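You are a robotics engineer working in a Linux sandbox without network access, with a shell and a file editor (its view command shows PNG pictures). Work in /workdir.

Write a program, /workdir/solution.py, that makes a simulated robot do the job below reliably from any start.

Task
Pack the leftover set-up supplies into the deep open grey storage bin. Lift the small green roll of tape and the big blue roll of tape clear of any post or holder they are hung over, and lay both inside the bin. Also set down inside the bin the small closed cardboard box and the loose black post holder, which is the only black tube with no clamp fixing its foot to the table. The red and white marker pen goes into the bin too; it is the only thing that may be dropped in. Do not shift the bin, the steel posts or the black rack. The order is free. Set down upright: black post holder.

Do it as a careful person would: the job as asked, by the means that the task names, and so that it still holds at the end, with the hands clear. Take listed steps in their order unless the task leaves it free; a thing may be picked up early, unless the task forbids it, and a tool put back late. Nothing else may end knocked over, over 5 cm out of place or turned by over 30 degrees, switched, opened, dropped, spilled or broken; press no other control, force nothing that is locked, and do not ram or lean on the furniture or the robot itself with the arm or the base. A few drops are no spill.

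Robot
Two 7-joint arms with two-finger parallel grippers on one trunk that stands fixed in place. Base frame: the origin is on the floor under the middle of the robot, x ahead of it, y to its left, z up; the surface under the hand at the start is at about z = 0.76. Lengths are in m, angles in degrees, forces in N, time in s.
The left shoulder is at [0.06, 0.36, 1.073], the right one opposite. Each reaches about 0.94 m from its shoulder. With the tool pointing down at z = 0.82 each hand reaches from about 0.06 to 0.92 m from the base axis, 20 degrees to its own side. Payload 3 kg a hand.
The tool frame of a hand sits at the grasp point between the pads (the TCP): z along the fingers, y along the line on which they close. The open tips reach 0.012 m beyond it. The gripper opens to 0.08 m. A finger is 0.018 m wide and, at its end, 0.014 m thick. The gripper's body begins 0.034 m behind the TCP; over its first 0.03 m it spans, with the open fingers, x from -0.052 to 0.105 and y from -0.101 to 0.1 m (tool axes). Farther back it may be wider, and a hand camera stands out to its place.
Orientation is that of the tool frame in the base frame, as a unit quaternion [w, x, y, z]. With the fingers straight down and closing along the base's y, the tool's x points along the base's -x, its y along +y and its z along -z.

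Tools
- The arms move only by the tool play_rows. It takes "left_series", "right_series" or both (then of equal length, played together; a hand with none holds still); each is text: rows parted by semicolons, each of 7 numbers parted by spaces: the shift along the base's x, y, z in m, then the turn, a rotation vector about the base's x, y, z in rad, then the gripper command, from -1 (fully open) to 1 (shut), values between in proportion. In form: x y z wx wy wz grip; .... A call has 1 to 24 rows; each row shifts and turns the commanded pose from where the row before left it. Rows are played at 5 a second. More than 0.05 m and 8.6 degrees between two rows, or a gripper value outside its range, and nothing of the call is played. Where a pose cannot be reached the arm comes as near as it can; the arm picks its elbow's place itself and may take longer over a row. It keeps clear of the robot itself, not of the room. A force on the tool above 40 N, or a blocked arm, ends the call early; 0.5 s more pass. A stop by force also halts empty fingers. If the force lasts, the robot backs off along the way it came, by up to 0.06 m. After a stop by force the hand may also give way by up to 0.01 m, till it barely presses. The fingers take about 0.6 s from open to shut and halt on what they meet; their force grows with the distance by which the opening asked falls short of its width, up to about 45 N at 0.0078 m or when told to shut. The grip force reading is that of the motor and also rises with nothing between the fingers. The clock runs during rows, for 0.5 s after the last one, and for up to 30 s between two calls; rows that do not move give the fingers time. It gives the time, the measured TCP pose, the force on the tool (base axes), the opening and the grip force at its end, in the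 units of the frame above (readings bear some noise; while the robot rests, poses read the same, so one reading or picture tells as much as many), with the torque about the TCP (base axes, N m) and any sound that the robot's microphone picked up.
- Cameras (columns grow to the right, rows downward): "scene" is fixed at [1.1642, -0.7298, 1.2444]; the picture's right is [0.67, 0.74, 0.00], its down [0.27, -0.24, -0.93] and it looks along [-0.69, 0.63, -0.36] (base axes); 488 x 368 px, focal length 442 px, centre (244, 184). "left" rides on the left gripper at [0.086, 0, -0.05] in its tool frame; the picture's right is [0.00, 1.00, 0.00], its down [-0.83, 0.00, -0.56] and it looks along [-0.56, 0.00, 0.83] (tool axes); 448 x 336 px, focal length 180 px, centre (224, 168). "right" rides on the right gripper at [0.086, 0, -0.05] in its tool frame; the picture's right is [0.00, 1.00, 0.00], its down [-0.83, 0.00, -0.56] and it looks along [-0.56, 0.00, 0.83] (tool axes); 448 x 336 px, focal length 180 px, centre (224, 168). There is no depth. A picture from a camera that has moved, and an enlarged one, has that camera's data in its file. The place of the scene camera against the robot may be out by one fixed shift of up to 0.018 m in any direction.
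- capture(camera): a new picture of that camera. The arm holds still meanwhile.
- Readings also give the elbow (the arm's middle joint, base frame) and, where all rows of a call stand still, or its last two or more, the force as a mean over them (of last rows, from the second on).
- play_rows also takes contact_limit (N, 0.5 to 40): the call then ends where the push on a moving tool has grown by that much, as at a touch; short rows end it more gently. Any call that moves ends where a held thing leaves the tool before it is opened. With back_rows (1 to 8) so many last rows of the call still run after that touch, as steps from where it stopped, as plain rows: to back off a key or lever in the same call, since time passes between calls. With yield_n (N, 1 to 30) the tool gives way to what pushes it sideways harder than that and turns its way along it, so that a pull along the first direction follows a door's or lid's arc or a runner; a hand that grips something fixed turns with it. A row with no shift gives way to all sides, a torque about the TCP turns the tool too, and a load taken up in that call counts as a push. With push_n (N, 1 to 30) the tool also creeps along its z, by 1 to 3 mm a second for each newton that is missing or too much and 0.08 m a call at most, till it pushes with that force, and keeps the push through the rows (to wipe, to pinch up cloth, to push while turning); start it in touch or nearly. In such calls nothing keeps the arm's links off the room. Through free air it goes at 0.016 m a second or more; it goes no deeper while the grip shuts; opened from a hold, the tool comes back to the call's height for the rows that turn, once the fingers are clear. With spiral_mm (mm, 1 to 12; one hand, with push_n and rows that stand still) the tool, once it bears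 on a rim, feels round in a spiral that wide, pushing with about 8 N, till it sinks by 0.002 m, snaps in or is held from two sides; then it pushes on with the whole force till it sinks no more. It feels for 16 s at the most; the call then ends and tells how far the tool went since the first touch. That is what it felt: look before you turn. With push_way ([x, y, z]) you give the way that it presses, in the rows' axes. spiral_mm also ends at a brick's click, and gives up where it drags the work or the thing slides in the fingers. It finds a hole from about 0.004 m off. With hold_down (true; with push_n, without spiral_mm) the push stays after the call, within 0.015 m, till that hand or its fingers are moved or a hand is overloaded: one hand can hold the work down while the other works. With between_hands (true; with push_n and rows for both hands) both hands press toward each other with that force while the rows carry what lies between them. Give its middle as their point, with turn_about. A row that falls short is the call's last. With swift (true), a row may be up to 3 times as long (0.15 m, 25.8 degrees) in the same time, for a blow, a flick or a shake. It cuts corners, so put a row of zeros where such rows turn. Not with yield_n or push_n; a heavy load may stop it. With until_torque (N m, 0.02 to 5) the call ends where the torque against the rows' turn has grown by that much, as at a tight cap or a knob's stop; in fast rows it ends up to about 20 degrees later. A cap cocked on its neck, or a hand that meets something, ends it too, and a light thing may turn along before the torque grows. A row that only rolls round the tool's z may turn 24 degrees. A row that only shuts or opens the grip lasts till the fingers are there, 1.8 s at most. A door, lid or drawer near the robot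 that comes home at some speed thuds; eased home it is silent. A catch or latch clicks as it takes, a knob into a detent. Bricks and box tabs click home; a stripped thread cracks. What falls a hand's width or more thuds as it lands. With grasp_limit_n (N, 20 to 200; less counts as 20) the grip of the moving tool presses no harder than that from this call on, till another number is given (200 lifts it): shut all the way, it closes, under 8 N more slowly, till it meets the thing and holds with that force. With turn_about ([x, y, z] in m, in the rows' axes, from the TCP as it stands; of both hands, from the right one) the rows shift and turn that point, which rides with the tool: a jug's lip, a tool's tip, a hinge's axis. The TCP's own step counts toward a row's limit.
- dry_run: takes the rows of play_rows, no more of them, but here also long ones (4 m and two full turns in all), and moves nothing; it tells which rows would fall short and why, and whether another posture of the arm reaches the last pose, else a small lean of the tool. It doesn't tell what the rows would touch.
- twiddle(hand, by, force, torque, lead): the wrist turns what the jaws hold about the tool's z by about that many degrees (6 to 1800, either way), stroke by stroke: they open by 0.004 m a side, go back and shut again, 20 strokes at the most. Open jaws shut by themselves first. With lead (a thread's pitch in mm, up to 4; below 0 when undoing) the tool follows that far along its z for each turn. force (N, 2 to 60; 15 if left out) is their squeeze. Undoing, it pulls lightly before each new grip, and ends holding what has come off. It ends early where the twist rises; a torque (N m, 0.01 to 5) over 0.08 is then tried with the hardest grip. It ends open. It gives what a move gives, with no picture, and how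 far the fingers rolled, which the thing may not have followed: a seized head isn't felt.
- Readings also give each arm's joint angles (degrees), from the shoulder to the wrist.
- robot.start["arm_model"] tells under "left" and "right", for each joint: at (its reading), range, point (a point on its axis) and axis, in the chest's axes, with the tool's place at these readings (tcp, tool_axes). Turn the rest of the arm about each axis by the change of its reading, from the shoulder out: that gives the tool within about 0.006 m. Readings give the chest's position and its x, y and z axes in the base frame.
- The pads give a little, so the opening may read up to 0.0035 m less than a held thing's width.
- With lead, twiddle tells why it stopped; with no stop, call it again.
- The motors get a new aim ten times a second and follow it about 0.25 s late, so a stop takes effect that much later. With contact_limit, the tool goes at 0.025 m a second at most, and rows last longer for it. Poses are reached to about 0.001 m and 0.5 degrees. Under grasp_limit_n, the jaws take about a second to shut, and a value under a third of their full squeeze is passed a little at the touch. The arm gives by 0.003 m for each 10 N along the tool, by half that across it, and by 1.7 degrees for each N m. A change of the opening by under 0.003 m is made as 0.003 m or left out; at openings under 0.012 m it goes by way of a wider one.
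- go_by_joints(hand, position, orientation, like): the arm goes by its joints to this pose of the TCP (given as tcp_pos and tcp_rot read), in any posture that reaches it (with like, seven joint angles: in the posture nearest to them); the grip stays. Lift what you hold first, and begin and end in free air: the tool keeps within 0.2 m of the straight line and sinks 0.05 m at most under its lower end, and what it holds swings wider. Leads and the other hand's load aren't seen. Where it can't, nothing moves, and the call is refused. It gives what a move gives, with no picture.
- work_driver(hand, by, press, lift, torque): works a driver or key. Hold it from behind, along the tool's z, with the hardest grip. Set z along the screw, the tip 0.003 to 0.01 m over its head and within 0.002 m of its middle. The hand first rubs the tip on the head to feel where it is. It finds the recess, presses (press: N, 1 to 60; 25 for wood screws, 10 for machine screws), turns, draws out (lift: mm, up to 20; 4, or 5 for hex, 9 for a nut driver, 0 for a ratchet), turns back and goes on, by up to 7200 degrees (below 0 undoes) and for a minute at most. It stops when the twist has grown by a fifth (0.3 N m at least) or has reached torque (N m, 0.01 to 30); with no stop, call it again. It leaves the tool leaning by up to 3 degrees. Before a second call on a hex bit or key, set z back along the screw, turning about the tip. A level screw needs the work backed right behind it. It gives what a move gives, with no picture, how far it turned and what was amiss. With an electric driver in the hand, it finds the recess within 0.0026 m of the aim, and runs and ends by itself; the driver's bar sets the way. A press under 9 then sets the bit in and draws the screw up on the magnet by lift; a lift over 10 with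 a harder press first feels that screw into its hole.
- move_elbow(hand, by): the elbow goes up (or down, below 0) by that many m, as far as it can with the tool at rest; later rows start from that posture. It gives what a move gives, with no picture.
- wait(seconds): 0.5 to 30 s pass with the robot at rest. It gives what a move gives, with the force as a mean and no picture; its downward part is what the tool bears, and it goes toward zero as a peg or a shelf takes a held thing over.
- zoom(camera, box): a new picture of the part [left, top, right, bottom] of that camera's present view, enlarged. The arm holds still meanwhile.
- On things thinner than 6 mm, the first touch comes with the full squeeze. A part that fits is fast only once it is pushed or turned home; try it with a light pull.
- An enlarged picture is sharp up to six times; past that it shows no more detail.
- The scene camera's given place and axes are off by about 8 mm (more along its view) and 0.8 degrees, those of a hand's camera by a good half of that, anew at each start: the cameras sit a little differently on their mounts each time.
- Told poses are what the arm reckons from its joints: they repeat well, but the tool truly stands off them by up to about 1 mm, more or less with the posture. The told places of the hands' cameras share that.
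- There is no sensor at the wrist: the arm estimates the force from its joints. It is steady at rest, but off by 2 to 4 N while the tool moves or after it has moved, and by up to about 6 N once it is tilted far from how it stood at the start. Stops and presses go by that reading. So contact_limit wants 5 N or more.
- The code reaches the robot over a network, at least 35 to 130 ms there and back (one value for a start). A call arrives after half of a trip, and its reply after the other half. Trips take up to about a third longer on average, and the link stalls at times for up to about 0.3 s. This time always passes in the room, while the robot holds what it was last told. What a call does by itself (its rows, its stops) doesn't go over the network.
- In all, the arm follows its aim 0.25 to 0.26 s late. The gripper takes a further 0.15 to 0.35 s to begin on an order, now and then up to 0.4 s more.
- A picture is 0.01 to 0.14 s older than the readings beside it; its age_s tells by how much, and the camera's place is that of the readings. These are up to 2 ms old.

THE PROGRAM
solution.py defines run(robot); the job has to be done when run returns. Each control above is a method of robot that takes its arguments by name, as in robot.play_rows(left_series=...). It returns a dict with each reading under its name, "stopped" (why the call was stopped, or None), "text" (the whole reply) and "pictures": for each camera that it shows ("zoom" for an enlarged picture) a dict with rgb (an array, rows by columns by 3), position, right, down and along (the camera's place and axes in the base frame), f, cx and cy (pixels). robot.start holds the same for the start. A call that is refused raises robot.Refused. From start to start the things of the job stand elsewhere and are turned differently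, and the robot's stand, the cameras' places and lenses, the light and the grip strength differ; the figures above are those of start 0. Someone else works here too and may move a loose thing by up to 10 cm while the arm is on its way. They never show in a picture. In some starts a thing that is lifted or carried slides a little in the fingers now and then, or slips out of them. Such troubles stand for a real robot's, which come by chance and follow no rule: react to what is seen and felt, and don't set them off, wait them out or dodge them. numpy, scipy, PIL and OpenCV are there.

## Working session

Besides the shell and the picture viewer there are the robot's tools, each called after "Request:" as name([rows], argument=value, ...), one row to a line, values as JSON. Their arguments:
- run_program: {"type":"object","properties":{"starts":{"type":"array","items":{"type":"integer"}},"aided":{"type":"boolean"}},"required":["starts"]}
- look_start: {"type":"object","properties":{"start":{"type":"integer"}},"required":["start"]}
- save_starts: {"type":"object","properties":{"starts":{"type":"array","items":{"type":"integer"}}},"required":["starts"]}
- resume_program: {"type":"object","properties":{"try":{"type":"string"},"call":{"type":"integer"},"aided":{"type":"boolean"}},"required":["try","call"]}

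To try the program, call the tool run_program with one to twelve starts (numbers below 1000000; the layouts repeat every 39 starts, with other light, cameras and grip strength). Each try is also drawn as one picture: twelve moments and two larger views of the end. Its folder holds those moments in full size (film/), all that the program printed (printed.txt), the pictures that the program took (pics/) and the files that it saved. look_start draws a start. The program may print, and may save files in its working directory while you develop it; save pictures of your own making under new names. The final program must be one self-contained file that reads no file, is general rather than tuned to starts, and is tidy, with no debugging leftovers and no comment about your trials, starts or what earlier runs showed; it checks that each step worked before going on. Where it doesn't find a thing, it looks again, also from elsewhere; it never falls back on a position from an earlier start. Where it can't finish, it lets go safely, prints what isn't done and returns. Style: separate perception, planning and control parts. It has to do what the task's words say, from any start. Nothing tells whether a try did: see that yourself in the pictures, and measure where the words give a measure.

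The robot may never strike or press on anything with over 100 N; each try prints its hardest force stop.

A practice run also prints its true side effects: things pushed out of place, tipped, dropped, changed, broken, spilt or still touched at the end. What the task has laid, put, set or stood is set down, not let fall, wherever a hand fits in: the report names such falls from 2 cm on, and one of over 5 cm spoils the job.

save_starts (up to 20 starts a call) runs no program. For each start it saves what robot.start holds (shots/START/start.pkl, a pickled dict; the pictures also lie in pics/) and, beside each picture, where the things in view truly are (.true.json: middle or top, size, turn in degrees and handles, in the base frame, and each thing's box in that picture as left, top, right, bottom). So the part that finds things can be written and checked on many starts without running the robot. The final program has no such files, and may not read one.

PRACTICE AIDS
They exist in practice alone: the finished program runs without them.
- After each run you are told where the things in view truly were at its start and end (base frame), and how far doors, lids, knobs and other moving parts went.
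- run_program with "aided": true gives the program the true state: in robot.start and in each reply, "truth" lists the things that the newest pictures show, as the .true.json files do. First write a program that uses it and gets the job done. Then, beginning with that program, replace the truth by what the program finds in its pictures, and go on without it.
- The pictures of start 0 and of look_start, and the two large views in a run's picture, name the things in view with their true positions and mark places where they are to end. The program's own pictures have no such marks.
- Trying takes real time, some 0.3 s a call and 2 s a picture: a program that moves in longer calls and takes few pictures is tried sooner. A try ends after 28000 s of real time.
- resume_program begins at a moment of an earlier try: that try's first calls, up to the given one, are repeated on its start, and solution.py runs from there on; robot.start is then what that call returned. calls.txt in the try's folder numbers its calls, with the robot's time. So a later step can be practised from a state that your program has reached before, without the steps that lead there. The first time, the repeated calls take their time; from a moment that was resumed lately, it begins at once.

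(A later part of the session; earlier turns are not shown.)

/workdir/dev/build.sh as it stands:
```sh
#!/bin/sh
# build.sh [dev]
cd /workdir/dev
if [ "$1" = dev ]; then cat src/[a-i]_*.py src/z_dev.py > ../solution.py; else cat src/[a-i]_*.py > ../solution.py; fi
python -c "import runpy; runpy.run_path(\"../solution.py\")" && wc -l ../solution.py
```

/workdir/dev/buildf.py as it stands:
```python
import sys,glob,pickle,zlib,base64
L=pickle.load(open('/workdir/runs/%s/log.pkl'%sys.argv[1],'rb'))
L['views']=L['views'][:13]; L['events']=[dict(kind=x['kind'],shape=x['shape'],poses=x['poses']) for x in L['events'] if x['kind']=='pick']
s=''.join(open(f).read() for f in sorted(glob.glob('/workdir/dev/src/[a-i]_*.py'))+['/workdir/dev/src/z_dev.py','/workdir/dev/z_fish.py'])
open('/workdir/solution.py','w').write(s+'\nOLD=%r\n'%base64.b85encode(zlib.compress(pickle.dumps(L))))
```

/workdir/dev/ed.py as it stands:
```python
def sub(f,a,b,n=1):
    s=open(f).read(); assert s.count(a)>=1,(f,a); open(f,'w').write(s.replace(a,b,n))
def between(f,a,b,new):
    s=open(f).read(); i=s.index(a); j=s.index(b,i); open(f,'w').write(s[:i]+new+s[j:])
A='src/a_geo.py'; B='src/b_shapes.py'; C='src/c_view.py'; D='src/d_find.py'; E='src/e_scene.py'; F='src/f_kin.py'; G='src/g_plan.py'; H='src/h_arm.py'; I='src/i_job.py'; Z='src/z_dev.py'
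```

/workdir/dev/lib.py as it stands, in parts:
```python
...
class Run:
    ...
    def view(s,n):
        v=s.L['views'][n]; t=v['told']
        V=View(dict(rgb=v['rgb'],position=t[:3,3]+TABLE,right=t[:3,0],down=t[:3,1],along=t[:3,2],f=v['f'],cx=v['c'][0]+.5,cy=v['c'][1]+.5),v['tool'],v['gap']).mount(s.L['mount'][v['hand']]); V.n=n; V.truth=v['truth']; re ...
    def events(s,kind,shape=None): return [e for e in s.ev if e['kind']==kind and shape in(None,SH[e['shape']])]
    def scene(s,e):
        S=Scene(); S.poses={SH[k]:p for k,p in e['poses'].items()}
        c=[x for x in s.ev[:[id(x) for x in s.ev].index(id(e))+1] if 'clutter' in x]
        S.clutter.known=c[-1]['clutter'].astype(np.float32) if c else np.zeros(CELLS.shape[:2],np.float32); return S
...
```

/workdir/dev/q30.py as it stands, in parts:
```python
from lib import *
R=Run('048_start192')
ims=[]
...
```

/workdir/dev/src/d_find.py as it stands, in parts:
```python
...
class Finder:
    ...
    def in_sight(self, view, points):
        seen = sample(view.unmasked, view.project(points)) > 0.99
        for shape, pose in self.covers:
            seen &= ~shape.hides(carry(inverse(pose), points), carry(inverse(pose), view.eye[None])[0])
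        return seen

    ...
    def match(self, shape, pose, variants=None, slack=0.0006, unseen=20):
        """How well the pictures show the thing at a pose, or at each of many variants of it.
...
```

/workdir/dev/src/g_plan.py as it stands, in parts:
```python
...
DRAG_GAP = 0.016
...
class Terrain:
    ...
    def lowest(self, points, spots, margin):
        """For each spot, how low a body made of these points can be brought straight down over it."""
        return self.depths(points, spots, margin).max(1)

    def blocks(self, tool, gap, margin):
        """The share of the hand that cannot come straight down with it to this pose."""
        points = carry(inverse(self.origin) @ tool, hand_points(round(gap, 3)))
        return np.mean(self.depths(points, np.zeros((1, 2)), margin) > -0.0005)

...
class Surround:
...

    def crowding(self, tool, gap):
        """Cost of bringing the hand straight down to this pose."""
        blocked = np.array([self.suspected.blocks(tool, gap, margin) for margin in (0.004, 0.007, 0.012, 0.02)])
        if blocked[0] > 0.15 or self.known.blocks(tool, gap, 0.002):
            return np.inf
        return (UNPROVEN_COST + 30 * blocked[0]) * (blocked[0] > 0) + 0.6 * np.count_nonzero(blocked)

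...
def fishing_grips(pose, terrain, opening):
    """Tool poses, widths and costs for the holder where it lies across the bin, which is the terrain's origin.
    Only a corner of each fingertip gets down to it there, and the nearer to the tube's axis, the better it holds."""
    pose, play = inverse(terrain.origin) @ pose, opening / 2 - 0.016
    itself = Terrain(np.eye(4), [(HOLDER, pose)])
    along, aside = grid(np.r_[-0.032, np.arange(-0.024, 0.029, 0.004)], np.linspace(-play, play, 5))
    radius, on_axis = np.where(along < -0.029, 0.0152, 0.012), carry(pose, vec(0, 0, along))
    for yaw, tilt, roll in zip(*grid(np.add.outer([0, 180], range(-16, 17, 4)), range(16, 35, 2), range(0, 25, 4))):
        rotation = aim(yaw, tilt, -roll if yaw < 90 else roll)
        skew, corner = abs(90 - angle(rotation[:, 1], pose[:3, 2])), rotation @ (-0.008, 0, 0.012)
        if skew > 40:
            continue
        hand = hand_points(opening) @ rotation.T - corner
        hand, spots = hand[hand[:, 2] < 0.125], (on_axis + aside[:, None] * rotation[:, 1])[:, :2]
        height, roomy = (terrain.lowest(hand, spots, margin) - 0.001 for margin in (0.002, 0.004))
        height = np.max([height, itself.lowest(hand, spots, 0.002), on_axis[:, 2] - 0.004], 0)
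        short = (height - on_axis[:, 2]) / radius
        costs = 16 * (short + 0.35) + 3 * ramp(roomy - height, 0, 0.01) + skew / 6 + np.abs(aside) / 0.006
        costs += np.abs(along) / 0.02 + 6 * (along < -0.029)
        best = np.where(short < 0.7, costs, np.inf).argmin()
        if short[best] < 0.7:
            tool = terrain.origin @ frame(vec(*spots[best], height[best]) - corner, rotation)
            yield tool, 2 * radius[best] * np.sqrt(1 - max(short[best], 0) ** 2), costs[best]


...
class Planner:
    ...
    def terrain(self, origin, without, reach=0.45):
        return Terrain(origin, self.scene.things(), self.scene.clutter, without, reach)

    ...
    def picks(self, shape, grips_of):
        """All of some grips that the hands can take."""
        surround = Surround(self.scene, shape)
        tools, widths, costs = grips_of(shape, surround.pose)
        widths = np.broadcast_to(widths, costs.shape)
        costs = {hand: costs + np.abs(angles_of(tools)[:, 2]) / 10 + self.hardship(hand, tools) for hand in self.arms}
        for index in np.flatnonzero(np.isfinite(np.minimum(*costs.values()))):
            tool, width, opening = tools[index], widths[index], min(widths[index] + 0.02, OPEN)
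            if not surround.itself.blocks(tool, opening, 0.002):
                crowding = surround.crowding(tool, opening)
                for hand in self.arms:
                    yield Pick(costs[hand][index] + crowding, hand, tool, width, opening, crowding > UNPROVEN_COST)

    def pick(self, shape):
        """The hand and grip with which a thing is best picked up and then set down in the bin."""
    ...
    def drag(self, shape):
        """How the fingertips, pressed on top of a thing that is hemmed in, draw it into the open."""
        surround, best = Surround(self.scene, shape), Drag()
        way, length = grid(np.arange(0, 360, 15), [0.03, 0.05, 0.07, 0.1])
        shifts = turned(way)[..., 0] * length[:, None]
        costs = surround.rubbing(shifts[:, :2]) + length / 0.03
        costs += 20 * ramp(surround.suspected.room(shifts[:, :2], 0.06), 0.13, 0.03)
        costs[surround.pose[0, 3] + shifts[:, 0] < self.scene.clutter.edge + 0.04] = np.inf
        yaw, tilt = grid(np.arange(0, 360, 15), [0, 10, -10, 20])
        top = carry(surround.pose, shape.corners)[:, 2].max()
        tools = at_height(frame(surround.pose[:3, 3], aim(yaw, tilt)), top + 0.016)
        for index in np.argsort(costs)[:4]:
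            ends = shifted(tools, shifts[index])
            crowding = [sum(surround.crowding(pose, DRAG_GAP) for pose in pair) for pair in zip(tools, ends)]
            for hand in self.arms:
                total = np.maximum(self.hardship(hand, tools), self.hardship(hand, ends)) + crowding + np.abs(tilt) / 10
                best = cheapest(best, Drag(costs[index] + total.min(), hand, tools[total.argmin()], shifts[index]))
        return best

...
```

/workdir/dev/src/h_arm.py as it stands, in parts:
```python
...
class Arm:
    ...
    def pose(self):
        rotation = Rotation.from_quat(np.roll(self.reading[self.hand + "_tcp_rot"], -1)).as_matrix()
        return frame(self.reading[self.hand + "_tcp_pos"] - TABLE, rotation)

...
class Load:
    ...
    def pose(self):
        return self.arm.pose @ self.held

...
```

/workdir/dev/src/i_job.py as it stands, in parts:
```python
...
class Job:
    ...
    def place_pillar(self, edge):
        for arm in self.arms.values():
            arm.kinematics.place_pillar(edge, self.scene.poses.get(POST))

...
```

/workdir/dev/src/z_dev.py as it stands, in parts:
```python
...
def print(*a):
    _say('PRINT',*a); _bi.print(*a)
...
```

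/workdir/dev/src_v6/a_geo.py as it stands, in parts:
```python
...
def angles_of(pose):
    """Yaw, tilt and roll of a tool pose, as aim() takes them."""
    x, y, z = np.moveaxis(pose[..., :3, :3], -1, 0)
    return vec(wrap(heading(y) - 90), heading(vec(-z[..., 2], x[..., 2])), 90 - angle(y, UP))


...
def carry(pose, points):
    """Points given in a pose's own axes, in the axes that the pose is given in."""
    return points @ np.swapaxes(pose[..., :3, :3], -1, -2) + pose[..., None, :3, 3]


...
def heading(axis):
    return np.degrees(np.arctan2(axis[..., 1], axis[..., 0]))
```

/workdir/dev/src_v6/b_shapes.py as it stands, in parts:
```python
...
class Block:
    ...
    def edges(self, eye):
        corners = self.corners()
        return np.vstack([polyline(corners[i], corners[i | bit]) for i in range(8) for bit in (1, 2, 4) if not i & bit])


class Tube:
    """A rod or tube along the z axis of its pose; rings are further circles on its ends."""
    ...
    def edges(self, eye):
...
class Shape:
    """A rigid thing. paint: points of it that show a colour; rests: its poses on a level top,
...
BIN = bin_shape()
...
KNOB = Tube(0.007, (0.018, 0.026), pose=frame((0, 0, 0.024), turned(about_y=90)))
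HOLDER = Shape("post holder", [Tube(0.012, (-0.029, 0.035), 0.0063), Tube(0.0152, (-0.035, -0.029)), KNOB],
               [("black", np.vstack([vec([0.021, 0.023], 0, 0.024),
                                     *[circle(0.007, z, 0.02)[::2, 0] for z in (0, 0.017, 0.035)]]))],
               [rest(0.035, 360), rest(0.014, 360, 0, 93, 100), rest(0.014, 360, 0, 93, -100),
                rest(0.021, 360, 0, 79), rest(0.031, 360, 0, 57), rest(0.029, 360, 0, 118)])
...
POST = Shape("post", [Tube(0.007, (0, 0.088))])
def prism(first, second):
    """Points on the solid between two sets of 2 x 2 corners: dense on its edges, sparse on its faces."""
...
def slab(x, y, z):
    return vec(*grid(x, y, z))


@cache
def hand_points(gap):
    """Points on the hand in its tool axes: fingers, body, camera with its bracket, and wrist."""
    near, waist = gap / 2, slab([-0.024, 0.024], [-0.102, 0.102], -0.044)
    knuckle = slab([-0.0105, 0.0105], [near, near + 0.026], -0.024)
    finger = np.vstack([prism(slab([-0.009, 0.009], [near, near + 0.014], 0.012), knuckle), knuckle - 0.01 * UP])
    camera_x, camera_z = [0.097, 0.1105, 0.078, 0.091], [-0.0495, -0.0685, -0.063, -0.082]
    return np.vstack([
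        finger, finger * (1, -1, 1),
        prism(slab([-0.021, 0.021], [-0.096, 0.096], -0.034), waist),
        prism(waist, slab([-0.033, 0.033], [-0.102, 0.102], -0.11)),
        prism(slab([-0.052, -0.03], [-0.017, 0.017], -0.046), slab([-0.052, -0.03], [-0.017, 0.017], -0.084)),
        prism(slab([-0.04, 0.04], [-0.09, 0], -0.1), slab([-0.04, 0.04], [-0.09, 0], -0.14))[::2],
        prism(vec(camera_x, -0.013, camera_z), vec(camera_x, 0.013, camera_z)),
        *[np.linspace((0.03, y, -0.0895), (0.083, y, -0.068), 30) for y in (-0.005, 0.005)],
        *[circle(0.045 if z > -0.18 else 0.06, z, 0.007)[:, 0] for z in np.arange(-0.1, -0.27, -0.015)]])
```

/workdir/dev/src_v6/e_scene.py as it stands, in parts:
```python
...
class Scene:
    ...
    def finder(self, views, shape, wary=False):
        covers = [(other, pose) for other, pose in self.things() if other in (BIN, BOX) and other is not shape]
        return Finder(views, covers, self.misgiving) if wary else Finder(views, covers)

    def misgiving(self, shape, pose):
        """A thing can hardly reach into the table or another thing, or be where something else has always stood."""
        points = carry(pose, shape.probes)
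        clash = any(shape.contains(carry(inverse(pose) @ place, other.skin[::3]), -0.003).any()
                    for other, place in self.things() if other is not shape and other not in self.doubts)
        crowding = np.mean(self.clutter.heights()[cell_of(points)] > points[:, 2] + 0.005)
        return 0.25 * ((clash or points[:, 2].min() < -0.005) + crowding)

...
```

```bash
cd /workdir/dev; cat > q31.py <<'E'
from lib import *
R=Run('048_start192')
for e in R.events('seek'):
    S=R.scene(e); V=[R.view(n) for n in e['views']]; F=S.finder(V,HOLDER,True); p=e['found']
    sh=[]
    for v in V:
        ed=HOLDER.edges(p,v.eye); sh.append('%d/%d'%(F.in_sight(v,carry(p,ed[:,0])).sum(),len(ed)))
    print(e['views'][0],'%.2f'%e['match'],np.round(p[:3,3],3),sh,'each',[round(float(S.finder([v],HOLDER).match(HOLDER,p)),2) for v in V],'bin',np.round(S.poses[BIN][:3,3],3),round(float(heading(S.poses[BIN][:3,0])),1))
E
python q31.py; sed -n 1,119p src/b_shapes.py
```

```text
0 0.99 [ 0.389 -0.037  0.019] ['101/109', '73/151', '109/109'] each [0.75, 0.91, 0.96] bin [ 0.467 -0.043  0.   ] -90.9
3 1.03 [ 0.372 -0.044  0.018] ['72/115', '134/149', '109/109'] each [0.75, 1.0, 0.95] bin [ 0.467 -0.044  0.   ] -90.9
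6 0.96 [ 0.375 -0.044  0.019] ['66/105', '151/151', '116/116'] each [0.51, 1.0, 0.91] bin [ 0.464 -0.044  0.   ] -90.3
10 1.05 [ 0.437 -0.045  0.018] ['113/113', '117/117', '135/135'] each [0.99, 0.95, 0.93] bin [ 0.465 -0.043  0.   ] -90.2
17 0.77 [0.363 0.067 0.048] ['118/118', '118/118', '66/117'] each [0.58, 0.8, 0.68] bin [ 0.466 -0.044  0.   ] -88.8
20 0.85 [0.422 0.002 0.047] ['3/134', '136/137', '42/120'] each [0.0, 0.92, 0.41] bin [ 0.466 -0.044  0.   ] -88.8
23 0.63 [0.34  0.341 0.014] ['13/131', '116/116', '81/118'] each [0.0, 0.45, 0.75] bin [ 0.466 -0.044  0.   ] -88.8
26 0.80 [ 0.576 -0.017  0.019] ['15/114', '30/125', '49/117'] each [0.0, 0.59, 0.74] bin [ 0.466 -0.044  0.   ] -88.8
29 0.55 [0.655 0.308 0.014] ['111/111', '111/111', '118/118'] each [0.59, 0.59, 0.61] bin [ 0.466 -0.044  0.   ] -88.8
32 0.78 [ 0.572 -0.005  0.048] ['119/149', '74/126', '0/152'] each [0.74, 0.68, 0.0] bin [ 0.466 -0.044  0.   ] -88.8
35 0.69 [ 0.595 -0.085  0.083] ['61/115', '135/149', '60/98'] each [0.7, 0.68, 0.36] bin [ 0.466 -0.044  0.   ] -88.8
38 0.81 [ 0.343 -0.56   0.066] ['151/151', '111/111', '52/153'] each [0.91, 0.69, 0.3] bin [ 0.466 -0.044  0.   ] -88.8
41 0.56 [ 0.714 -0.401  0.053] ['115/115', '60/119', '148/148'] each [0.57, 0.71, 0.85] bin [ 0.466 -0.044  0.   ] -88.8
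44 1.12 [ 0.6   -0.047  0.033] ['87/146', '72/106', '41/144'] each [1.08, 0.98, 0.73] bin [ 0.466 -0.044  0.   ] -88.8
48 0.71 [ 0.578 -0.258  0.028] ['55/115', '52/123', '67/112'] each [0.63, 0.53, 0.61] bin [ 0.466 -0.044  0.   ] -88.8
51 0.80 [0.535 0.023 0.033] ['43/152', '0/153', '48/113'] each [0.74, 0.0, 0.63] bin [ 0.466 -0.044  0.   ] -88.8
54 0.65 [ 0.592 -0.034  0.046] ['87/141', '84/157', '63/153'] each [0.58, 0.78, 0.33] bin [ 0.466 -0.044  0.   ] -88.8
57 0.86 [ 0.418 -0.003  0.04 ] ['0/125', '139/139', '45/123'] each [0.0, 0.94, 0.4] bin [ 0.466 -0.044  0.   ] -88.8
60 0.82 [ 0.567 -0.021  0.064] ['122/152', '11/128', '0/114'] each [0.82, 0.0, 0.0] bin [ 0.466 -0.044  0.   ] -88.8
63 0.55 [0.655 0.308 0.014] ['111/111', '111/111', '118/118'] each [0.6, 0.58, 0.62] bin [ 0.466 -0.044  0.   ] -88.8
66 0.57 [ 0.717 -0.402  0.06 ] ['118/118', '57/110', '132/142'] each [0.62, 0.56, 0.91] bin [ 0.466 -0.044  0.   ] -88.8
69 0.76 [0.34  0.226 0.035] ['150/150', '150/150', '72/151'] each [0.77, 0.67, 0.56] bin [ 0.466 -0.044  0.   ] -88.8
72 0.91 [ 0.339 -0.56   0.038] ['68/152', '113/113', '154/154'] each [0.76, 0.64, 0.99] bin [ 0.466 -0.044  0.   ] -88.8
75 0.80 [ 0.344 -0.736  0.057] ['0/113', '0/113', '120/120'] each [0.0, 0.0, 0.8] bin [ 0.466 -0.044  0.   ] -88.8
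# ======================================================================================
# Models of the things
# ======================================================================================

def polyline(*corners, step=0.005):
    """Points along straight edges, each as position and direction."""
    corners = np.array(corners, float)
    pieces = []
    for first, last in zip(corners, corners[1:]):
        count = int(norm(last - first) / step) + 1
        points = first + (np.arange(count)[:, None] + 0.5) / count * (last - first)
        pieces.append(np.stack([points, np.broadcast_to(unit(last - first), points.shape)], 1))
    return np.vstack(pieces)


def circle(radius, height, step=0.004):
    around = np.linspace(0, 2 * np.pi, int(2 * np.pi * radius / step) + 6, endpoint=False)
    cosine, sine = np.cos(around), np.sin(around)
    return np.stack([vec(radius * cosine, radius * sine, height), vec(-sine, cosine, 0)], 1)


def move_edges(pose, edges):
    return np.stack([carry(pose, edges[:, 0]), edges[:, 1] @ pose[:3, :3].T], 1)


class Block:
    def __init__(self, x, y, z):
        self.low, self.high = np.array([x, y, z], float).T

    def contains(self, points, grow=0.0):
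        return ((points >= self.low - grow) & (points <= self.high + grow)).all(-1)

    def corners(self):
        return vec(*grid(*zip(self.low, self.high)))

    def edges(self, eye):
        corners = self.corners()
        return np.vstack([polyline(corners[i], corners[i | bit]) for i in range(8) for bit in (1, 2, 4) if not i & bit])


class Tube:
    """A rod or tube along the z axis of its pose; rings are further circles on its ends."""

    def __init__(self, radius, ends, bore=0.0, rings=(), pose=np.eye(4)):
        self.radius, self.ends, self.bore, self.pose = radius, ends, bore, pose
        self.radii = [r for r in (radius, bore, *rings) if r]

    def contains(self, points, grow=0.0):
        local = (points - self.pose[:3, 3]) @ self.pose[:3, :3]
        radial, along = norm(local[..., :2]), local[..., 2]
        solid = (radial <= self.radius + grow) & (along >= self.ends[0] - grow) & (along <= self.ends[1] + grow)
        return solid & (radial >= self.bore - grow) if self.bore else solid

    def corners(self):
        return carry(self.pose, np.vstack([circle(self.radius, end)[:, 0] for end in self.ends]))

    def edges(self, eye):
        eye = (eye - self.pose[:3, 3]) @ self.pose[:3, :3]
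        edges = [circle(radius, end) for radius in self.radii for end in self.ends]
        if norm(eye[:2]) > self.radius:
            grazing = np.arctan2(eye[1], eye[0]) + np.array([-1, 1]) * np.arccos(self.radius / norm(eye[:2]))
            edges += [polyline(*vec(self.radius * np.cos(a), self.radius * np.sin(a), self.ends), step=0.004)
                      for a in grazing]
        return move_edges(self.pose, np.vstack(edges))


@dataclass(eq=False)
class Shape:
    """A rigid thing. paint: points of it that show a colour; rests: its poses on a level top,
    each with the yaw after which it looks the same; lines: its edges, if not those of its parts;
    bevel: how far inside its sides its edges show."""
    name: str
    parts: list
    paint: list = field(default_factory=list)
    rests: list = field(default_factory=list)
    lines: np.ndarray = None
    bevel: float = 0.0

    def contains(self, points, grow=0.0):
        return np.any([part.contains(points, grow) for part in self.parts], 0)

    @cached_property
    def corners(self):
        return np.vstack([part.corners() for part in self.parts])

    @cached_property
    def skin(self):
        """Points about 2 mm apart all over the surface."""
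        points = []
        for part in self.parts:
            low, high = part.corners().min(0), part.corners().max(0)
            box = vec(*grid(*[np.linspace(a, b, int((b - a) / 0.002) + 2) for a, b in zip(low, high)]))
            points += [box[part.contains(box, 3e-4) & ~part.contains(box, -0.0015)], part.corners()]
        return np.vstack(points)

    @cached_property
    def probes(self):
        """Fewer points, dense only along the edges."""
        return np.vstack([self.skin[::11], self.corners, *[part.edges(UP)[:, 0] for part in self.parts]])

    def level(self, pose, lying=False):
        """The smallest turn that brings the thing from this pose to the attitude in which it is packed,
        or else onto its side."""
        axes = pose[:3, :3].T
        if lying or self is MARKER:
            top = unit(UP - axes[2] * axes[2, 2])
        else:
            top = axes[np.argmax(np.abs(axes[:, 2]))] if self is BOX else axes[2]
            top = top if self is HOLDER or top[2] > 0 else -top
        return Rotation.from_rotvec(unit(np.cross(top, UP)) * np.arccos(min(top[2], 1))).as_matrix()

    def hides(self, points, eye):
        """Which of these points it covers from an eye, both given in its own axes."""
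        steps = np.r_[np.arange(0.001, 0.04, 0.001), np.arange(0.04, 0.2, 0.002)]
        return self.contains(points[:, None] + unit(eye - points)[:, None] * steps[:, None], -2e-4).any(1)

    def edges(self, pose, eye):
        """The edges that show from an eye, in the thing's own axes."""
        eye = (eye - pose[:3, 3]) @ pose[:3, :3]
```

```bash
cd /workdir/dev; python - <<'E'
from ed import *
sub(B,'''HOLDER = Shape("post holder", [Tube(0.012, (-0.029, 0.035), 0.0063), Tube(0.0152, (-0.035, -0.029)), KNOB],''',
'''HOLDER = Shape("post holder", [Tube(0.012, (-0.029, 0.035), rings=[0.0063]), Tube(0.0152, (-0.035, -0.029)), KNOB],''')
sub(B,'''@cache
def hand_points(gap):''','''@cache
def mouth_points(gap):
    """Points on the space that the fingers sweep as they close from this gap, in the tool's axes."""
    return prism(slab([-0.009, 0.009], [-gap / 2, gap / 2], 0.012), slab([-0.01, 0.01], [-gap / 2, gap / 2], -0.024))


@cache
def hand_points(gap):''')
sub(G,'''    def crowding(self, tool, gap):
        """Cost of bringing the hand straight down to this pose."""
        blocked = np.array([self.suspected.blocks(tool, gap, margin) for margin in (0.004, 0.007, 0.012, 0.02)])
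        if blocked[0] > 0.15 or self.known.blocks(tool, gap, 0.002):
''','''    def crowding(self, tool, gap, width):
        """Cost of bringing the hand straight down to this pose, and closing it there from gap to width."""
        blocked = np.array([self.suspected.blocks(tool, gap, margin) for margin in (0.004, 0.007, 0.012, 0.02)])
        if blocked[0] > 0.15 or self.known.blocks(tool, gap, 0.002) or self.known.blocks(tool, width, 0.001):
''')
sub(G,"crowding = surround.crowding(tool, opening)","crowding = surround.crowding(tool, opening, width)")
sub(G,"""            crowding = [sum(surround.crowding(pose, DRAG_GAP) for pose in pair) for pair in zip(tools, ends)]
""","""            crowding = [sum(surround.crowding(pose, DRAG_GAP, DRAG_GAP) for pose in pair) for pair in zip(tools, ends)]
""")
sub(G,"""        hand = hand_points(opening) @ rotation.T - corner
        hand, spots = hand[hand[:, 2] < 0.125], (on_axis + aside[:, None] * rotation[:, 1])[:, :2]
        height, roomy = (terrain.lowest(hand, spots, margin) - 0.001 for margin in (0.002, 0.004))
""","""        hand, mouth = (points(opening) @ rotation.T - corner for points in (hand_points, mouth_points))
        hand, spots = hand[hand[:, 2] < 0.125], (on_axis + aside[:, None] * rotation[:, 1])[:, :2]
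        height, roomy = (terrain.lowest(np.r_[hand, mouth], spots, margin) - 0.001 for margin in (0.002, 0.004))
""")
E
awk 'length>120{print FILENAME": "FNR}' src/[a-i]_*.py; grep -n "def disc" -A4 src/*.py; cat q22.py; cat > q32.py <<'E'
from lib import *
R=Run('048_start192')
for e in R.events('pick')[:4]:
    S=R.scene(e); S.clutter.edge=0.3; P=Planner(S,R.K)
    for k in R.K.values(): k.place_pillar(0.33,S.poses.get(POST))
    t=time.time(); p=P.pick(HOLDER); print(np.round(S.poses[HOLDER][:3,3],3),p.hand,round(p.cost,1),p.tool is not None and (np.round(p.tool[:3,3],3),np.round(angles_of(p.tool))),p.opening,round(time.time()-t,1))
e=[e for e in R.events('seek') if e['views'][0]==44][0]; S=R.scene(e); print(S.misgiving(HOLDER,e['found']))
for e in R.events('seek')[:4]: print(R.scene(e).misgiving(HOLDER,e['found']))
E
python q32.py
```

```text
src/c_view.py:19:def disc(radius, cell=CELL):
src/c_view.py-20-    reach = np.arange(-round(radius / cell), round(radius / cell) + 1)
src/c_view.py-21-    return np.uint8(np.hypot(reach[:, None], reach) < reach[-1] + 0.3)
src/c_view.py-22-
src/c_view.py-23-
from lib import *
for d in ('027_start178','028_start192','028_start196'):
    R=Run(d); e=[x for x in R.events('pick',HOLDER) if abs(x['poses']['post holder'][2,2])<0.5][0]; S=R.scene(e); S.clutter.edge=0.4
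    P=Planner(S,R.K)
    for k in R.K.values(): k.place_pillar(S.poses[POST][0,3]-0.3,S.poses[POST])
    t=time.time(); o=P.pick(HOLDER); B=inverse(S.poses[BIN])
    print(d,'%.0fs'%(time.time()-t),o.hand,'%.1f'%o.cost,*(() if o.hand is None else ((B@o.tool)[:3,3].round(3),angles_of(B@o.tool).round(),round(o.width,4),o.opening)))
[ 0.389 -0.037  0.019] left 18.2 (array([ 0.398, -0.01 ,  0.036]), array([-83.,  26., -20.])) 0.048 3.8
[ 0.372 -0.044  0.018] None inf False 0.08 3.7
[ 0.375 -0.044  0.019] None inf False 0.08 3.6
[ 0.437 -0.045  0.018] left 13.9 (array([ 0.433, -0.017,  0.036]), array([-73.,  18.,  -8.])) 0.06 3.2
0.26454545454545453
0.0
0.0
0.0
0.0
```

```bash
cd /workdir/dev
python buildf.py 027_start178
```

```text
(no output)
```

Request:
resume_program(try="027_start178", call=160, aided=true)

```text
start 178: the program ran to its end; ended at 571 s after 121 calls; force stops 0; side effects: none; picture: runs/049_start178/film.png
truly, at the start (base frame, m): masking tape middle [0.72, 0.133, 0.772], turned -90.0 degrees; parts bin top [0.643, -0.185, 0.764], turned 177.0 degrees; short screw box middle [0.639, -0.403, 0.785], turned -104.0 degrees; insulating tape middle [0.86, 0.335, 0.784], turned -90.0 degrees; tall post holder middle [0.715, 0.15, 0.795], turned -90.0 degrees; marker pen middle [0.742, 0.357, 0.769], turned 175.0 degrees; parts bin middle [0.643, -0.185, 0.822], turned 177.0 degrees; beam shutter middle [0.91, -0.342, 0.865], slid to 0.0 (shut 0.0, open 0.025); hex key middle [0.835, -0.19, 0.762], turned -90.0 degrees; filter wheel middle [0.934, -0.268, 0.845], turned to 0.0 degrees (shut 0.0, open 270.0)
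truly, at the end (base frame, m): masking tape middle [0.72, 0.133, 0.772], turned -90.0 degrees; parts bin top [0.643, -0.185, 0.764], turned 177.0 degrees; short screw box middle [0.639, -0.403, 0.785], turned -104.0 degrees; insulating tape middle [0.647, -0.219, 0.773], turned -60.0 degrees; tall post holder middle [0.604, -0.12, 0.799], turned -175.0 degrees; marker pen middle [0.742, 0.357, 0.769], turned 175.0 degrees; parts bin middle [0.643, -0.185, 0.822], turned 177.0 degrees; hex key middle [0.835, -0.19, 0.762], turned -90.0 degrees; beam shutter middle [0.91, -0.342, 0.865], slid to 0.0 (shut 0.0, open 0.025); waveplate lever middle [0.914, -0.079, 0.854], turned to -0.0 degrees (shut 0.0, open 46.0); filter wheel middle [0.934, -0.268, 0.845], turned to 0.0 degrees (shut 0.0, open 270.0); cured mirror middle [0.833, -0.05, 0.768], turned -98.0 degrees; upper mirror knob middle [0.867, 0.118, 0.862], turned to 0.0 degrees (shut 0.0, open 120.0); beam block on its post middle [1.07, -0.26, 0.825], turned 0.0 degrees; lower mirror knob middle [0.891, 0.142, 0.828], turned to 0.0 degrees (shut 0.0, open 120.0)
truly, parts that move: beam shutter slides from 0 (shut) to 25 (open) mm: 0 at the start, 0 to 0 on the way, 0 at the end; filter wheel turns from 0 (shut) to 270 (open) degrees: 0 at the start, 0 to 0 on the way, 0 at the end; waveplate lever turns from 0 (shut) to 46 (open) degrees: -0 at the start, -0 to -0 on the way, -0 at the end; upper mirror knob turns from 0 (shut) to 120 (open) degrees: 0 at the start, 0 to 0 on the way, 0 at the end; lower mirror knob turns from 0 (shut) to 120 (open) degrees: 0 at the start, 0 to 0 on the way, 0 at the end
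post holder: it cannot be set down there as it is held
post holder: it cannot be set down there as it is held
post holder: it cannot be set down there as it is held
```

```bash
cd /workdir; grep -v "search\|confirm\|PRINT\|as was asked" runs/049_start178/log.txt | cut -c1-170; cd dev; ./build.sh dev
```

```text
[ 14 353s  35c] PICK post holder right 11.1  [0.61, -0.136, 0.033] [-3.0, 24.0, 12.0] w 0.0238 op 0.060
[ 27 382s  35c]    shut 0.0241 27.6
[ 32 390s  35c]    in_hand post holder 3 0.74/0.81 moved [14.1, -6.0, 16.7] [-132.0, 7.0, -65.0] gap 0.0241 err [3.3, 4.5, -9.5] yaw -95.9 tilt 86/91
[ 32 390s  36c] PLACE post holder inf
[ 33 393s  36c] PLACE table post holder inf
[ 34 395s  36c] PLACE lying table post holder 6.9 tool [0.065, -0.234, 0.042] [103.0, 28.0, 12.0] rest [0.056, -0.231, 0.016] fall 0 over 15
[ 36 398s  37c]    in_hand post holder 4 1.20/1.20 moved [7.0, -1.9, -7.9] [1.0, 2.0, -0.0] gap 0.0238 err [0.5, -0.1, 0.3] yaw -85.0 tilt 89/87
[ 36 398s  37c] PLACE lying table post holder 6.9 tool [0.06, -0.233, 0.033] [103.0, 27.0, 12.0] rest [0.056, -0.231, 0.017] fall 0 over 15
[ 38 400s  38c]    in_hand post holder 5 1.17/1.17 moved [-0.2, 0.0, -0.6] [-1.0, 0.0, -1.0] gap 0.0238 err [0.1, 0.0, 0.9] yaw -87.8 tilt 90/88
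[ 52 427s  65c]    SEEK post holder [6, 7, 8] 0.98 [0.602, 0.049, 0.014] err [0.5, -0.0, 1.3] yaw -93.8 tilt 86/92
[ 52 427s  65c] PICK post holder right 29.2  [0.604, 0.074, 0.016] [101.0, 41.0, 0.0] w 0.0390 op 0.059
[ 63 473s  67c]    shut 0.0392 28.0
[ 68 482s  67c]    in_hand post holder 11 0.96/0.97 moved [1.1, 0.5, -0.8] [-12.0, 1.0, -9.0] gap 0.0392 err [-0.2, -0.3, 2.1] yaw -95.0 tilt 87/92
[ 68 482s  67c] PLACE post holder inf
[ 69 484s  68c] PLACE table post holder 5.9 tool [0.051, -0.255, 0.06] [-37.0, -52.0, 0.0] rest [0.057, -0.251, 0.035] fall 0 over 15
[ 73 490s  68c]    in_hand post holder 12 1.05/1.05 moved [0.5, 0.4, 0.8] [-0.0, -3.0, 1.0] gap 0.0392 err [2.3, -2.5, -1.5] yaw -28.2 tilt 4/1
[ 75 499s  68c]    TOUCH off [0.7, 0.1, 2.3] F [0.0, 0.2, 1.9] gap 0.0392
[ 89 520s  70c] PICK post holder right 0.3  [0.602, 0.079, 0.051] [159.0, 12.0, 0.0] w 0.0390 op 0.059
[ 99 537s  71c]    shut 0.0392 28.3
[103 544s  71c]    in_hand post holder 18 1.15/1.15 moved [0.1, 0.5, 0.3] [-0.0, 1.0, -0.0] gap 0.0389 err [0.3, -0.5, -0.8] yaw -10.4 tilt 1/0
[103 544s  71c] PLACE post holder 0.8 tool [0.045, -0.061, 0.054] [178.0, 12.0, -0.0] rest [0.044, -0.067, 0.039] fall 0 over 50
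[106 549s  72c]    in_hand post holder 19 1.15/1.15 moved [0.4, 0.9, 0.5] [-0.0, 0.0, -1.0] gap 0.0389 err [-0.9, 1.2, -1.0] yaw -9.5 tilt 0/1
[121 571s  74c] SETTLED post holder [20, 21, 22] 1.21 [0.044, -0.066, 0.039] err [-1.5, 0.5, -0.2] yaw -9.7 tilt 0/0 doubts []
1977 ../solution.py
```

Request:
run_program(starts=[2043,2050], aided=true)

```text
start 2043: the program ran to its end; ended at 543 s after 331 calls; force stops 0; side effects: none; picture: runs/050_start2043/film.png
truly, at the start (base frame, m): masking tape middle [0.57, 0.033, 0.772], turned -90.0 degrees; parts bin top [0.471, -0.167, 0.764], turned 176.0 degrees; short screw box middle [0.478, -0.546, 0.785], turned -79.0 degrees; insulating tape middle [0.71, 0.235, 0.784], turned -90.0 degrees; tall post holder middle [0.565, 0.05, 0.795], turned -90.0 degrees; marker pen middle [0.477, 0.384, 0.769], turned 71.0 degrees; parts bin middle [0.471, -0.167, 0.822], turned 176.0 degrees; upper mirror knob middle [0.717, 0.018, 0.862], turned to 0.0 degrees (shut 0.0, open 120.0); beam shutter middle [0.76, -0.442, 0.865], slid to 0.0 (shut 0.0, open 0.025); lower mirror knob middle [0.741, 0.042, 0.828], turned to 0.0 degrees (shut 0.0, open 120.0); filter wheel middle [0.784, -0.368, 0.845], turned to 0.0 degrees (shut 0.0, open 270.0); long optical post middle [0.71, 0.229, 0.803], turned -90.0 degrees; short optical post middle [0.71, 0.19, 0.791], turned -90.0 degrees; waveplate lever middle [0.764, -0.178, 0.854], turned to -0.0 degrees (shut 0.0, open 46.0); post rack middle [0.71, 0.17, 0.773], turned -90.0 degrees; hex key middle [0.685, -0.29, 0.762], turned -90.0 degrees
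truly, at the end (base frame, m): masking tape middle [0.462, -0.2, 0.776], turned -84.0 degrees; parts bin top [0.471, -0.167, 0.764], turned 175.0 degrees; short screw box middle [0.457, -0.105, 0.789], turned 0.0 degrees; insulating tape middle [0.461, -0.202, 0.773], turned -157.0 degrees; tall post holder middle [0.523, -0.109, 0.799], turned -170.0 degrees; marker pen middle [0.465, -0.204, 0.798], turned -81.0 degrees; parts bin middle [0.471, -0.167, 0.822], turned 175.0 degrees
truly, parts that move: upper mirror knob turns from 0 (shut) to 120 (open) degrees: 0 at the start, 0 to 0 on the way, 0 at the end; beam shutter slides from 0 (shut) to 25 (open) mm: 0 at the start, 0 to 0 on the way, 0 at the end; lower mirror knob turns from 0 (shut) to 120 (open) degrees: 0 at the start, 0 to 0 on the way, 0 at the end; filter wheel turns from 0 (shut) to 270 (open) degrees: 0 at the start, 0 to 0 on the way, 0 at the end; waveplate lever turns from 0 (shut) to 46 (open) degrees: -0 at the start, -0 to -0 on the way, -0 at the end; curing box drawer slides from 0 (shut) to 135 (open) mm: 0 at the start, 0 to 0 on the way, 0 at the end; pump laser shutter slides from 0 (shut) to 40 (open) mm: 40 at the start, 40 to 40 on the way, 40 at the end
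blue tape: stopped in row 5 (left hand): the held thing left the tool; the commanded pose is now the measured one
marker pen: it is not to be seen where it was
Everything is in the bin.

start 2050: the program ran to its end; ended at 499 s after 295 calls; force stops 0; side effects: none; picture: runs/050_start2050/film.png
truly, at the start (base frame, m): masking tape middle [0.72, 0.133, 0.772], turned -90.0 degrees; parts bin top [0.643, -0.185, 0.764], turned 177.0 degrees; short screw box middle [0.639, -0.403, 0.785], turned -104.0 degrees; insulating tape middle [0.86, 0.335, 0.784], turned -90.0 degrees; tall post holder middle [0.715, 0.15, 0.795], turned -90.0 degrees; marker pen middle [0.742, 0.357, 0.769], turned 175.0 degrees; parts bin middle [0.643, -0.185, 0.822], turned 177.0 degrees; upper mirror knob middle [0.867, 0.118, 0.862], turned to 0.0 degrees (shut 0.0, open 120.0); lower mirror knob middle [0.891, 0.142, 0.828], turned to 0.0 degrees (shut 0.0, open 120.0); short optical post middle [0.86, 0.29, 0.791], turned -90.0 degrees; long optical post middle [0.86, 0.329, 0.803], turned -90.0 degrees; post rack middle [0.86, 0.27, 0.773], turned -90.0 degrees
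truly, at the end (base frame, m): masking tape middle [0.649, -0.214, 0.776], turned -177.0 degrees; parts bin top [0.643, -0.185, 0.764], turned 177.0 degrees; short screw box middle [0.628, -0.122, 0.789], turned -177.0 degrees; insulating tape middle [0.648, -0.216, 0.773], turned -67.0 degrees; tall post holder middle [0.692, -0.128, 0.799], turned 176.0 degrees; marker pen middle [0.643, -0.223, 0.798], turned 102.0 degrees; parts bin middle [0.643, -0.185, 0.822], turned 177.0 degrees
truly, parts that move: upper mirror knob turns from 0 (shut) to 120 (open) degrees: 0 at the start, 0 to 0 on the way, 0 at the end; lower mirror knob turns from 0 (shut) to 120 (open) degrees: 0 at the start, 0 to 0 on the way, 0 at the end; waveplate lever turns from 0 (shut) to 46 (open) degrees: -0 at the start, -0 to -0 on the way, -0 at the end; filter wheel turns from 0 (shut) to 270 (open) degrees: 0 at the start, 0 to 0 on the way, 0 at the end; beam shutter slides from 0 (shut) to 25 (open) mm: 0 at the start, 0 to 0 on the way, 0 at the end; pump laser shutter slides from 0 (shut) to 40 (open) mm: 40 at the start, 40 to 40 on the way, 40 at the end
Everything is in the bin.
```

```bash
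cd /workdir; for s in 2043 2050; do echo == $s; grep -v "search\|confirm\|PRINT\|as was asked" runs/050_start$s/log.txt | cut -c1-175; done
```

```text
== 2043
[ 64  99s  25c] PICK green tape left 19.3 cramped [0.711, 0.238, 0.032] [89.0, 38.0, 0.0] w 0.0620 op 0.080
[ 64  99s  25c] TURN green tape None inf True
[ 75 121s  25c]    shut 0.0612 40.7
[ 80 129s  26c]    in_hand green tape 21 1.21/1.21 moved [0.5, -0.9, -1.5] [-1.0, -4.0, -1.0] gap 0.0612 err [1.1, -0.3, 0.2]  tilt 18/21
[ 80 129s  26c] PLACE green tape 7.8 tool [0.011, 0.029, 0.051] [-165.0, 10.0, -21.0] rest [0.009, 0.033, 0.013] fall 29 over 23
[ 85 136s  26c]    in_hand green tape 22 1.11/1.10 moved [-0.3, -0.4, -1.3] [-1.0, -1.0, -2.0] gap 0.0612 err [1.8, -0.2, 1.3]  tilt 20/22
[ 99 157s  28c] SETTLED green tape [23, 24, 25] 1.19 [0.008, 0.036, 0.014] err [0.8, -0.4, 1.0]  tilt 1/0 doubts []
[108 168s  30c] PICK post holder left 0.4  [0.568, 0.048, 0.051] [-103.0, 12.0, 0.0] w 0.0390 op 0.059
[118 186s  31c]    shut 0.039 40.7
[122 192s  31c]    in_hand post holder 31 1.20/1.20 moved [-1.6, 0.7, 0.5] [1.0, 1.0, -1.0] gap 0.0393 err [0.9, -2.6, -0.5] yaw -10.2 tilt 1/0
[122 192s  31c] PLACE post holder 0.9 tool [-0.045, -0.061, 0.055] [2.0, 12.0, 1.0] rest [-0.044, -0.067, 0.039] fall 0 over 50
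[124 195s  32c]    in_hand post holder 32 1.12/1.12 moved [-0.2, 0.4, 0.4] [-0.0, 0.0, -1.0] gap 0.0393 err [-1.6, -0.8, -1.3] yaw -10.1 tilt 1/1
[138 217s  33c] SETTLED post holder [33, 34, 35] 1.14 [-0.046, -0.065, 0.039] err [0.5, -1.9, 0.3] yaw -10.1 tilt 0/0 doubts []
[146 228s  39c] PICK blue tape left 2.2  [0.571, 0.079, 0.024] [0.0, 14.0, 0.0] w 0.0180 op 0.038
[157 253s  39c]    shut 0.0187 40.7
[160 259s  39c] STOP play_rows stopped in row 5 (left hand): the held thing left the tool; the commanded pose is now the measured one [-1.1, -0.9, 0.1]
[172 275s  42c]    SEEK blue tape [41, 42, 43] 1.49 [0.572, 0.03, 0.012] err [1.6, -0.9, 0.5]  tilt 0/0
[172 275s  47c] PICK blue tape left 2.2  [0.572, 0.077, 0.024] [0.0, 14.0, 0.0] w 0.0180 op 0.038
[183 302s  47c]    shut 0.0187 40.7
[188 310s  48c]    in_hand blue tape 46 1.31/1.31 moved [-0.9, -1.1, 0.1] [0.0, -0.0, -1.0] gap 0.0187 err [2.0, -1.0, -0.3]  tilt 1/0
[188 310s  48c] PLACE blue tape 2.2 tool [0.017, -0.007, 0.047] [-169.0, 8.0, 7.0] rest [0.008, 0.037, 0.016] fall 14 over 129
[191 314s  48c]    in_hand blue tape 47 1.36/1.36 moved [-0.5, -0.7, -0.1] [0.0, -0.0, -1.0] gap 0.0187 err [2.2, -0.3, -0.1]  tilt 8/8
[206 338s  52c] SETTLED blue tape [48, 49, 50] 1.45 [0.006, 0.034, 0.017] err [1.8, -0.4, 0.6]  tilt 1/0 doubts []
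[220 361s  53c] PICK box right 1.1  [0.479, -0.546, 0.044] [-79.0, 14.0, 0.0] w 0.0600 op 0.080
[231 379s  53c]    shut 0.0591 23.3
[236 387s  54c]    in_hand box 56 1.10/1.09 moved [0.5, -1.2, 1.3] [-1.0, 1.0, 0.0] gap 0.0591 err [-1.4, 0.3, -0.5] yaw -0.7 tilt 1/0
[236 387s  54c] PLACE box 1.0 tool [0.021, -0.054, 0.054] [-176.0, 14.0, 12.0] rest [0.02, -0.058, 0.029] fall 6 over 131
[239 391s  54c]    in_hand box 57 1.09/1.05 moved [0.2, -0.9, 1.1] [1.0, 1.0, 0.0] gap 0.0591 err [-0.3, -1.3, -2.1] yaw 0.6 tilt 11/12
[255 416s  57c] SETTLED box [58, 59, 60] 1.31 [0.019, -0.06, 0.029] err [0.0, -0.6, -0.5] yaw 0.2 tilt 1/0 doubts []
[266 435s  59c] PICK marker pen left 4.1  [0.477, 0.383, 0.015] [70.0, 12.0, 0.0] w 0.0166 op 0.037
[284 466s  61c]    SEEK marker pen [65, 66, 67] 1.16 [0.476, 0.317, 0.009] err [1.1, -0.6, -0.2] yaw -0.1 tilt 0/0
[292 477s  63c] PICK marker pen right 3.8  [0.475, 0.317, 0.014] [-114.0, 12.0, 0.0] w 0.0166 op 0.037
[306 503s  64c]    shut 0.0158 41.0
[311 512s  64c]    in_hand marker pen 73 1.09/1.08 moved [0.9, -1.5, 0.1] [2.0, -1.0, -0.0] gap 0.0158 err [-2.5, 0.9, -0.4] yaw -0.1 tilt 1/0
[311 512s  64c] PLACE marker pen 3.0 tool [-0.0, 0.038, 0.099] [-75.0, 12.0, -0.0] rest [0.0, 0.039, 0.059] fall 35 over 57
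[315 517s  65c]    in_hand marker pen 74 1.11/1.04 moved [0.3, -1.2, 2.7] [-1.0, -1.0, 0.0] gap 0.0157 err [2.4, -0.5, -0.1] yaw -0.1 tilt 0/0
[329 536s  67c] SETTLED marker pen [75, 76, 77] 1.12 [0.002, 0.036, 0.04] err [1.7, 1.5, 1.8] yaw -1.0 tilt 3/0 doubts []
[331 543s  68c] end q1max 37.7
== 2050
[ 57  97s  24c] PICK green tape left 26.7 cramped [0.861, 0.338, 0.033] [110.0, 36.0, 4.0] w 0.0620 op 0.080
[ 57  97s  24c] TURN green tape None inf True
[ 68 118s  24c]    shut 0.0608 24.8
[ 73 126s  24c]    in_hand green tape 21 1.20/1.20 moved [0.6, -1.9, -0.0] [1.0, -1.0, 2.0] gap 0.0608 err [0.7, 0.2, -0.4]  tilt 20/21
[ 73 126s  25c] PLACE green tape 7.7 tool [-0.01, 0.029, 0.052] [-15.0, 11.0, 22.0] rest [-0.009, 0.033, 0.013] fall 29 over 24
[ 79 137s  25c]    in_hand green tape 22 1.26/1.26 moved [2.8, -0.6, -1.1] [1.0, -0.0, 1.0] gap 0.0601 err [1.8, 0.2, 1.4]  tilt 25/25
[ 98 166s  27c] SETTLED green tape [23, 24, 25] 1.08 [-0.006, 0.031, 0.014] err [-0.4, -1.2, 1.5]  tilt 1/0 doubts []
[111 187s  29c] PICK post holder left 0.6  [0.717, 0.151, 0.051] [-86.0, 12.0, 0.0] w 0.0390 op 0.059
[121 204s  30c]    shut 0.0393 25.1
[125 210s  30c]    in_hand post holder 31 1.11/1.11 moved [-1.0, 0.9, 0.4] [0.0, 2.0, -0.0] gap 0.0395 err [1.7, -0.0, -0.0] yaw 3.9 tilt 2/0
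[125 210s  30c] PLACE post holder 0.8 tool [-0.045, -0.06, 0.055] [2.0, 11.0, 0.0] rest [-0.045, -0.066, 0.039] fall -0 over 49
[128 214s  31c]    in_hand post holder 32 1.08/1.08 moved [-0.0, -1.0, 0.5] [-0.0, 1.0, -1.0] gap 0.0395 err [0.6, 0.1, -0.2] yaw 4.1 tilt 0/1
[147 246s  32c] SETTLED post holder [33, 34, 35] 1.16 [-0.045, -0.063, 0.039] err [-0.7, -0.5, 0.3] yaw -8.9 tilt 0/0 doubts []
[160 267s  37c] PICK blue tape left 2.6  [0.676, 0.145, 0.024] [-105.0, 14.0, 0.0] w 0.0180 op 0.038
[169 287s  38c]    shut 0.0158 25.3
[174 295s  38c]    in_hand blue tape 41 1.35/1.34 moved [0.8, 1.1, -0.1] [-0.0, -0.0, -1.0] gap 0.0158 err [1.0, 0.3, 0.3]  tilt 0/0
[174 295s  39c] PLACE blue tape 3.0 tool [-0.012, -0.012, 0.049] [-9.0, 18.0, -5.0] rest [-0.006, 0.033, 0.016] fall 17 over 116
[177 300s  39c]    in_hand blue tape 42 1.38/1.38 moved [0.7, -1.3, 0.1] [-0.0, 0.0, -0.0] gap 0.0158 err [0.9, 0.2, 0.1]  tilt 7/7
[196 333s  43c] SETTLED blue tape [43, 44, 45] 1.44 [-0.008, 0.031, 0.017] err [0.2, -1.2, 1.4]  tilt 1/0 doubts []
[204 346s  44c] PICK box right 1.4  [0.639, -0.404, 0.044] [76.0, 14.0, 0.0] w 0.0600 op 0.080
[214 364s  45c]    shut 0.0591 25.3
[219 373s  45c]    in_hand box 51 1.10/1.10 moved [0.6, -0.7, 0.1] [-0.0, 1.0, -0.0] gap 0.0591 err [0.2, -1.4, -0.3] yaw 0.4 tilt 1/0
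[219 373s  45c] PLACE box 1.2 tool [0.02, -0.055, 0.056] [-174.0, 11.0, 12.0] rest [0.019, -0.059, 0.029] fall 7 over 127
[222 377s  46c]    in_hand box 52 1.12/1.12 moved [-0.7, -1.2, 2.6] [0.0, -2.0, 0.0] gap 0.0591 err [0.9, -1.3, -2.5] yaw -0.5 tilt 13/12
[238 403s  48c] SETTLED box [53, 54, 55] 1.29 [0.018, -0.06, 0.029] err [1.1, -0.6, -0.1] yaw 0.3 tilt 0/0 doubts []
[252 427s  50c] PICK marker pen left 4.3  [0.744, 0.356, 0.014] [-6.0, 1.0, 0.0] w 0.0166 op 0.037
[262 446s  50c]    shut 0.0158 25.4
[267 455s  51c]    in_hand marker pen 61 0.98/0.95 moved [-3.6, 0.3, 0.3] [4.0, -0.0, -0.0] gap 0.0158 err [4.6, -1.3, -0.7] yaw 0.4 tilt 1/0
[267 455s  51c] PLACE marker pen 4.3 tool [0.001, 0.036, 0.099] [105.0, -12.0, -0.0] rest [0.0, 0.039, 0.06] fall 34 over 41
[272 461s  51c]    in_hand marker pen 62 0.95/0.95 moved [-1.7, 0.6, 0.2] [-2.0, -1.0, 0.0] gap 0.0158 err [0.7, -4.8, 0.7] yaw -0.3 tilt 13/13
[292 491s  55c] SETTLED marker pen [63, 64, 65] 0.93 [-0.001, 0.037, 0.044] err [-0.7, 2.0, 6.2] yaw -0.6 tilt 2/0 doubts []
[295 499s  55c] end q1max 33.2
```

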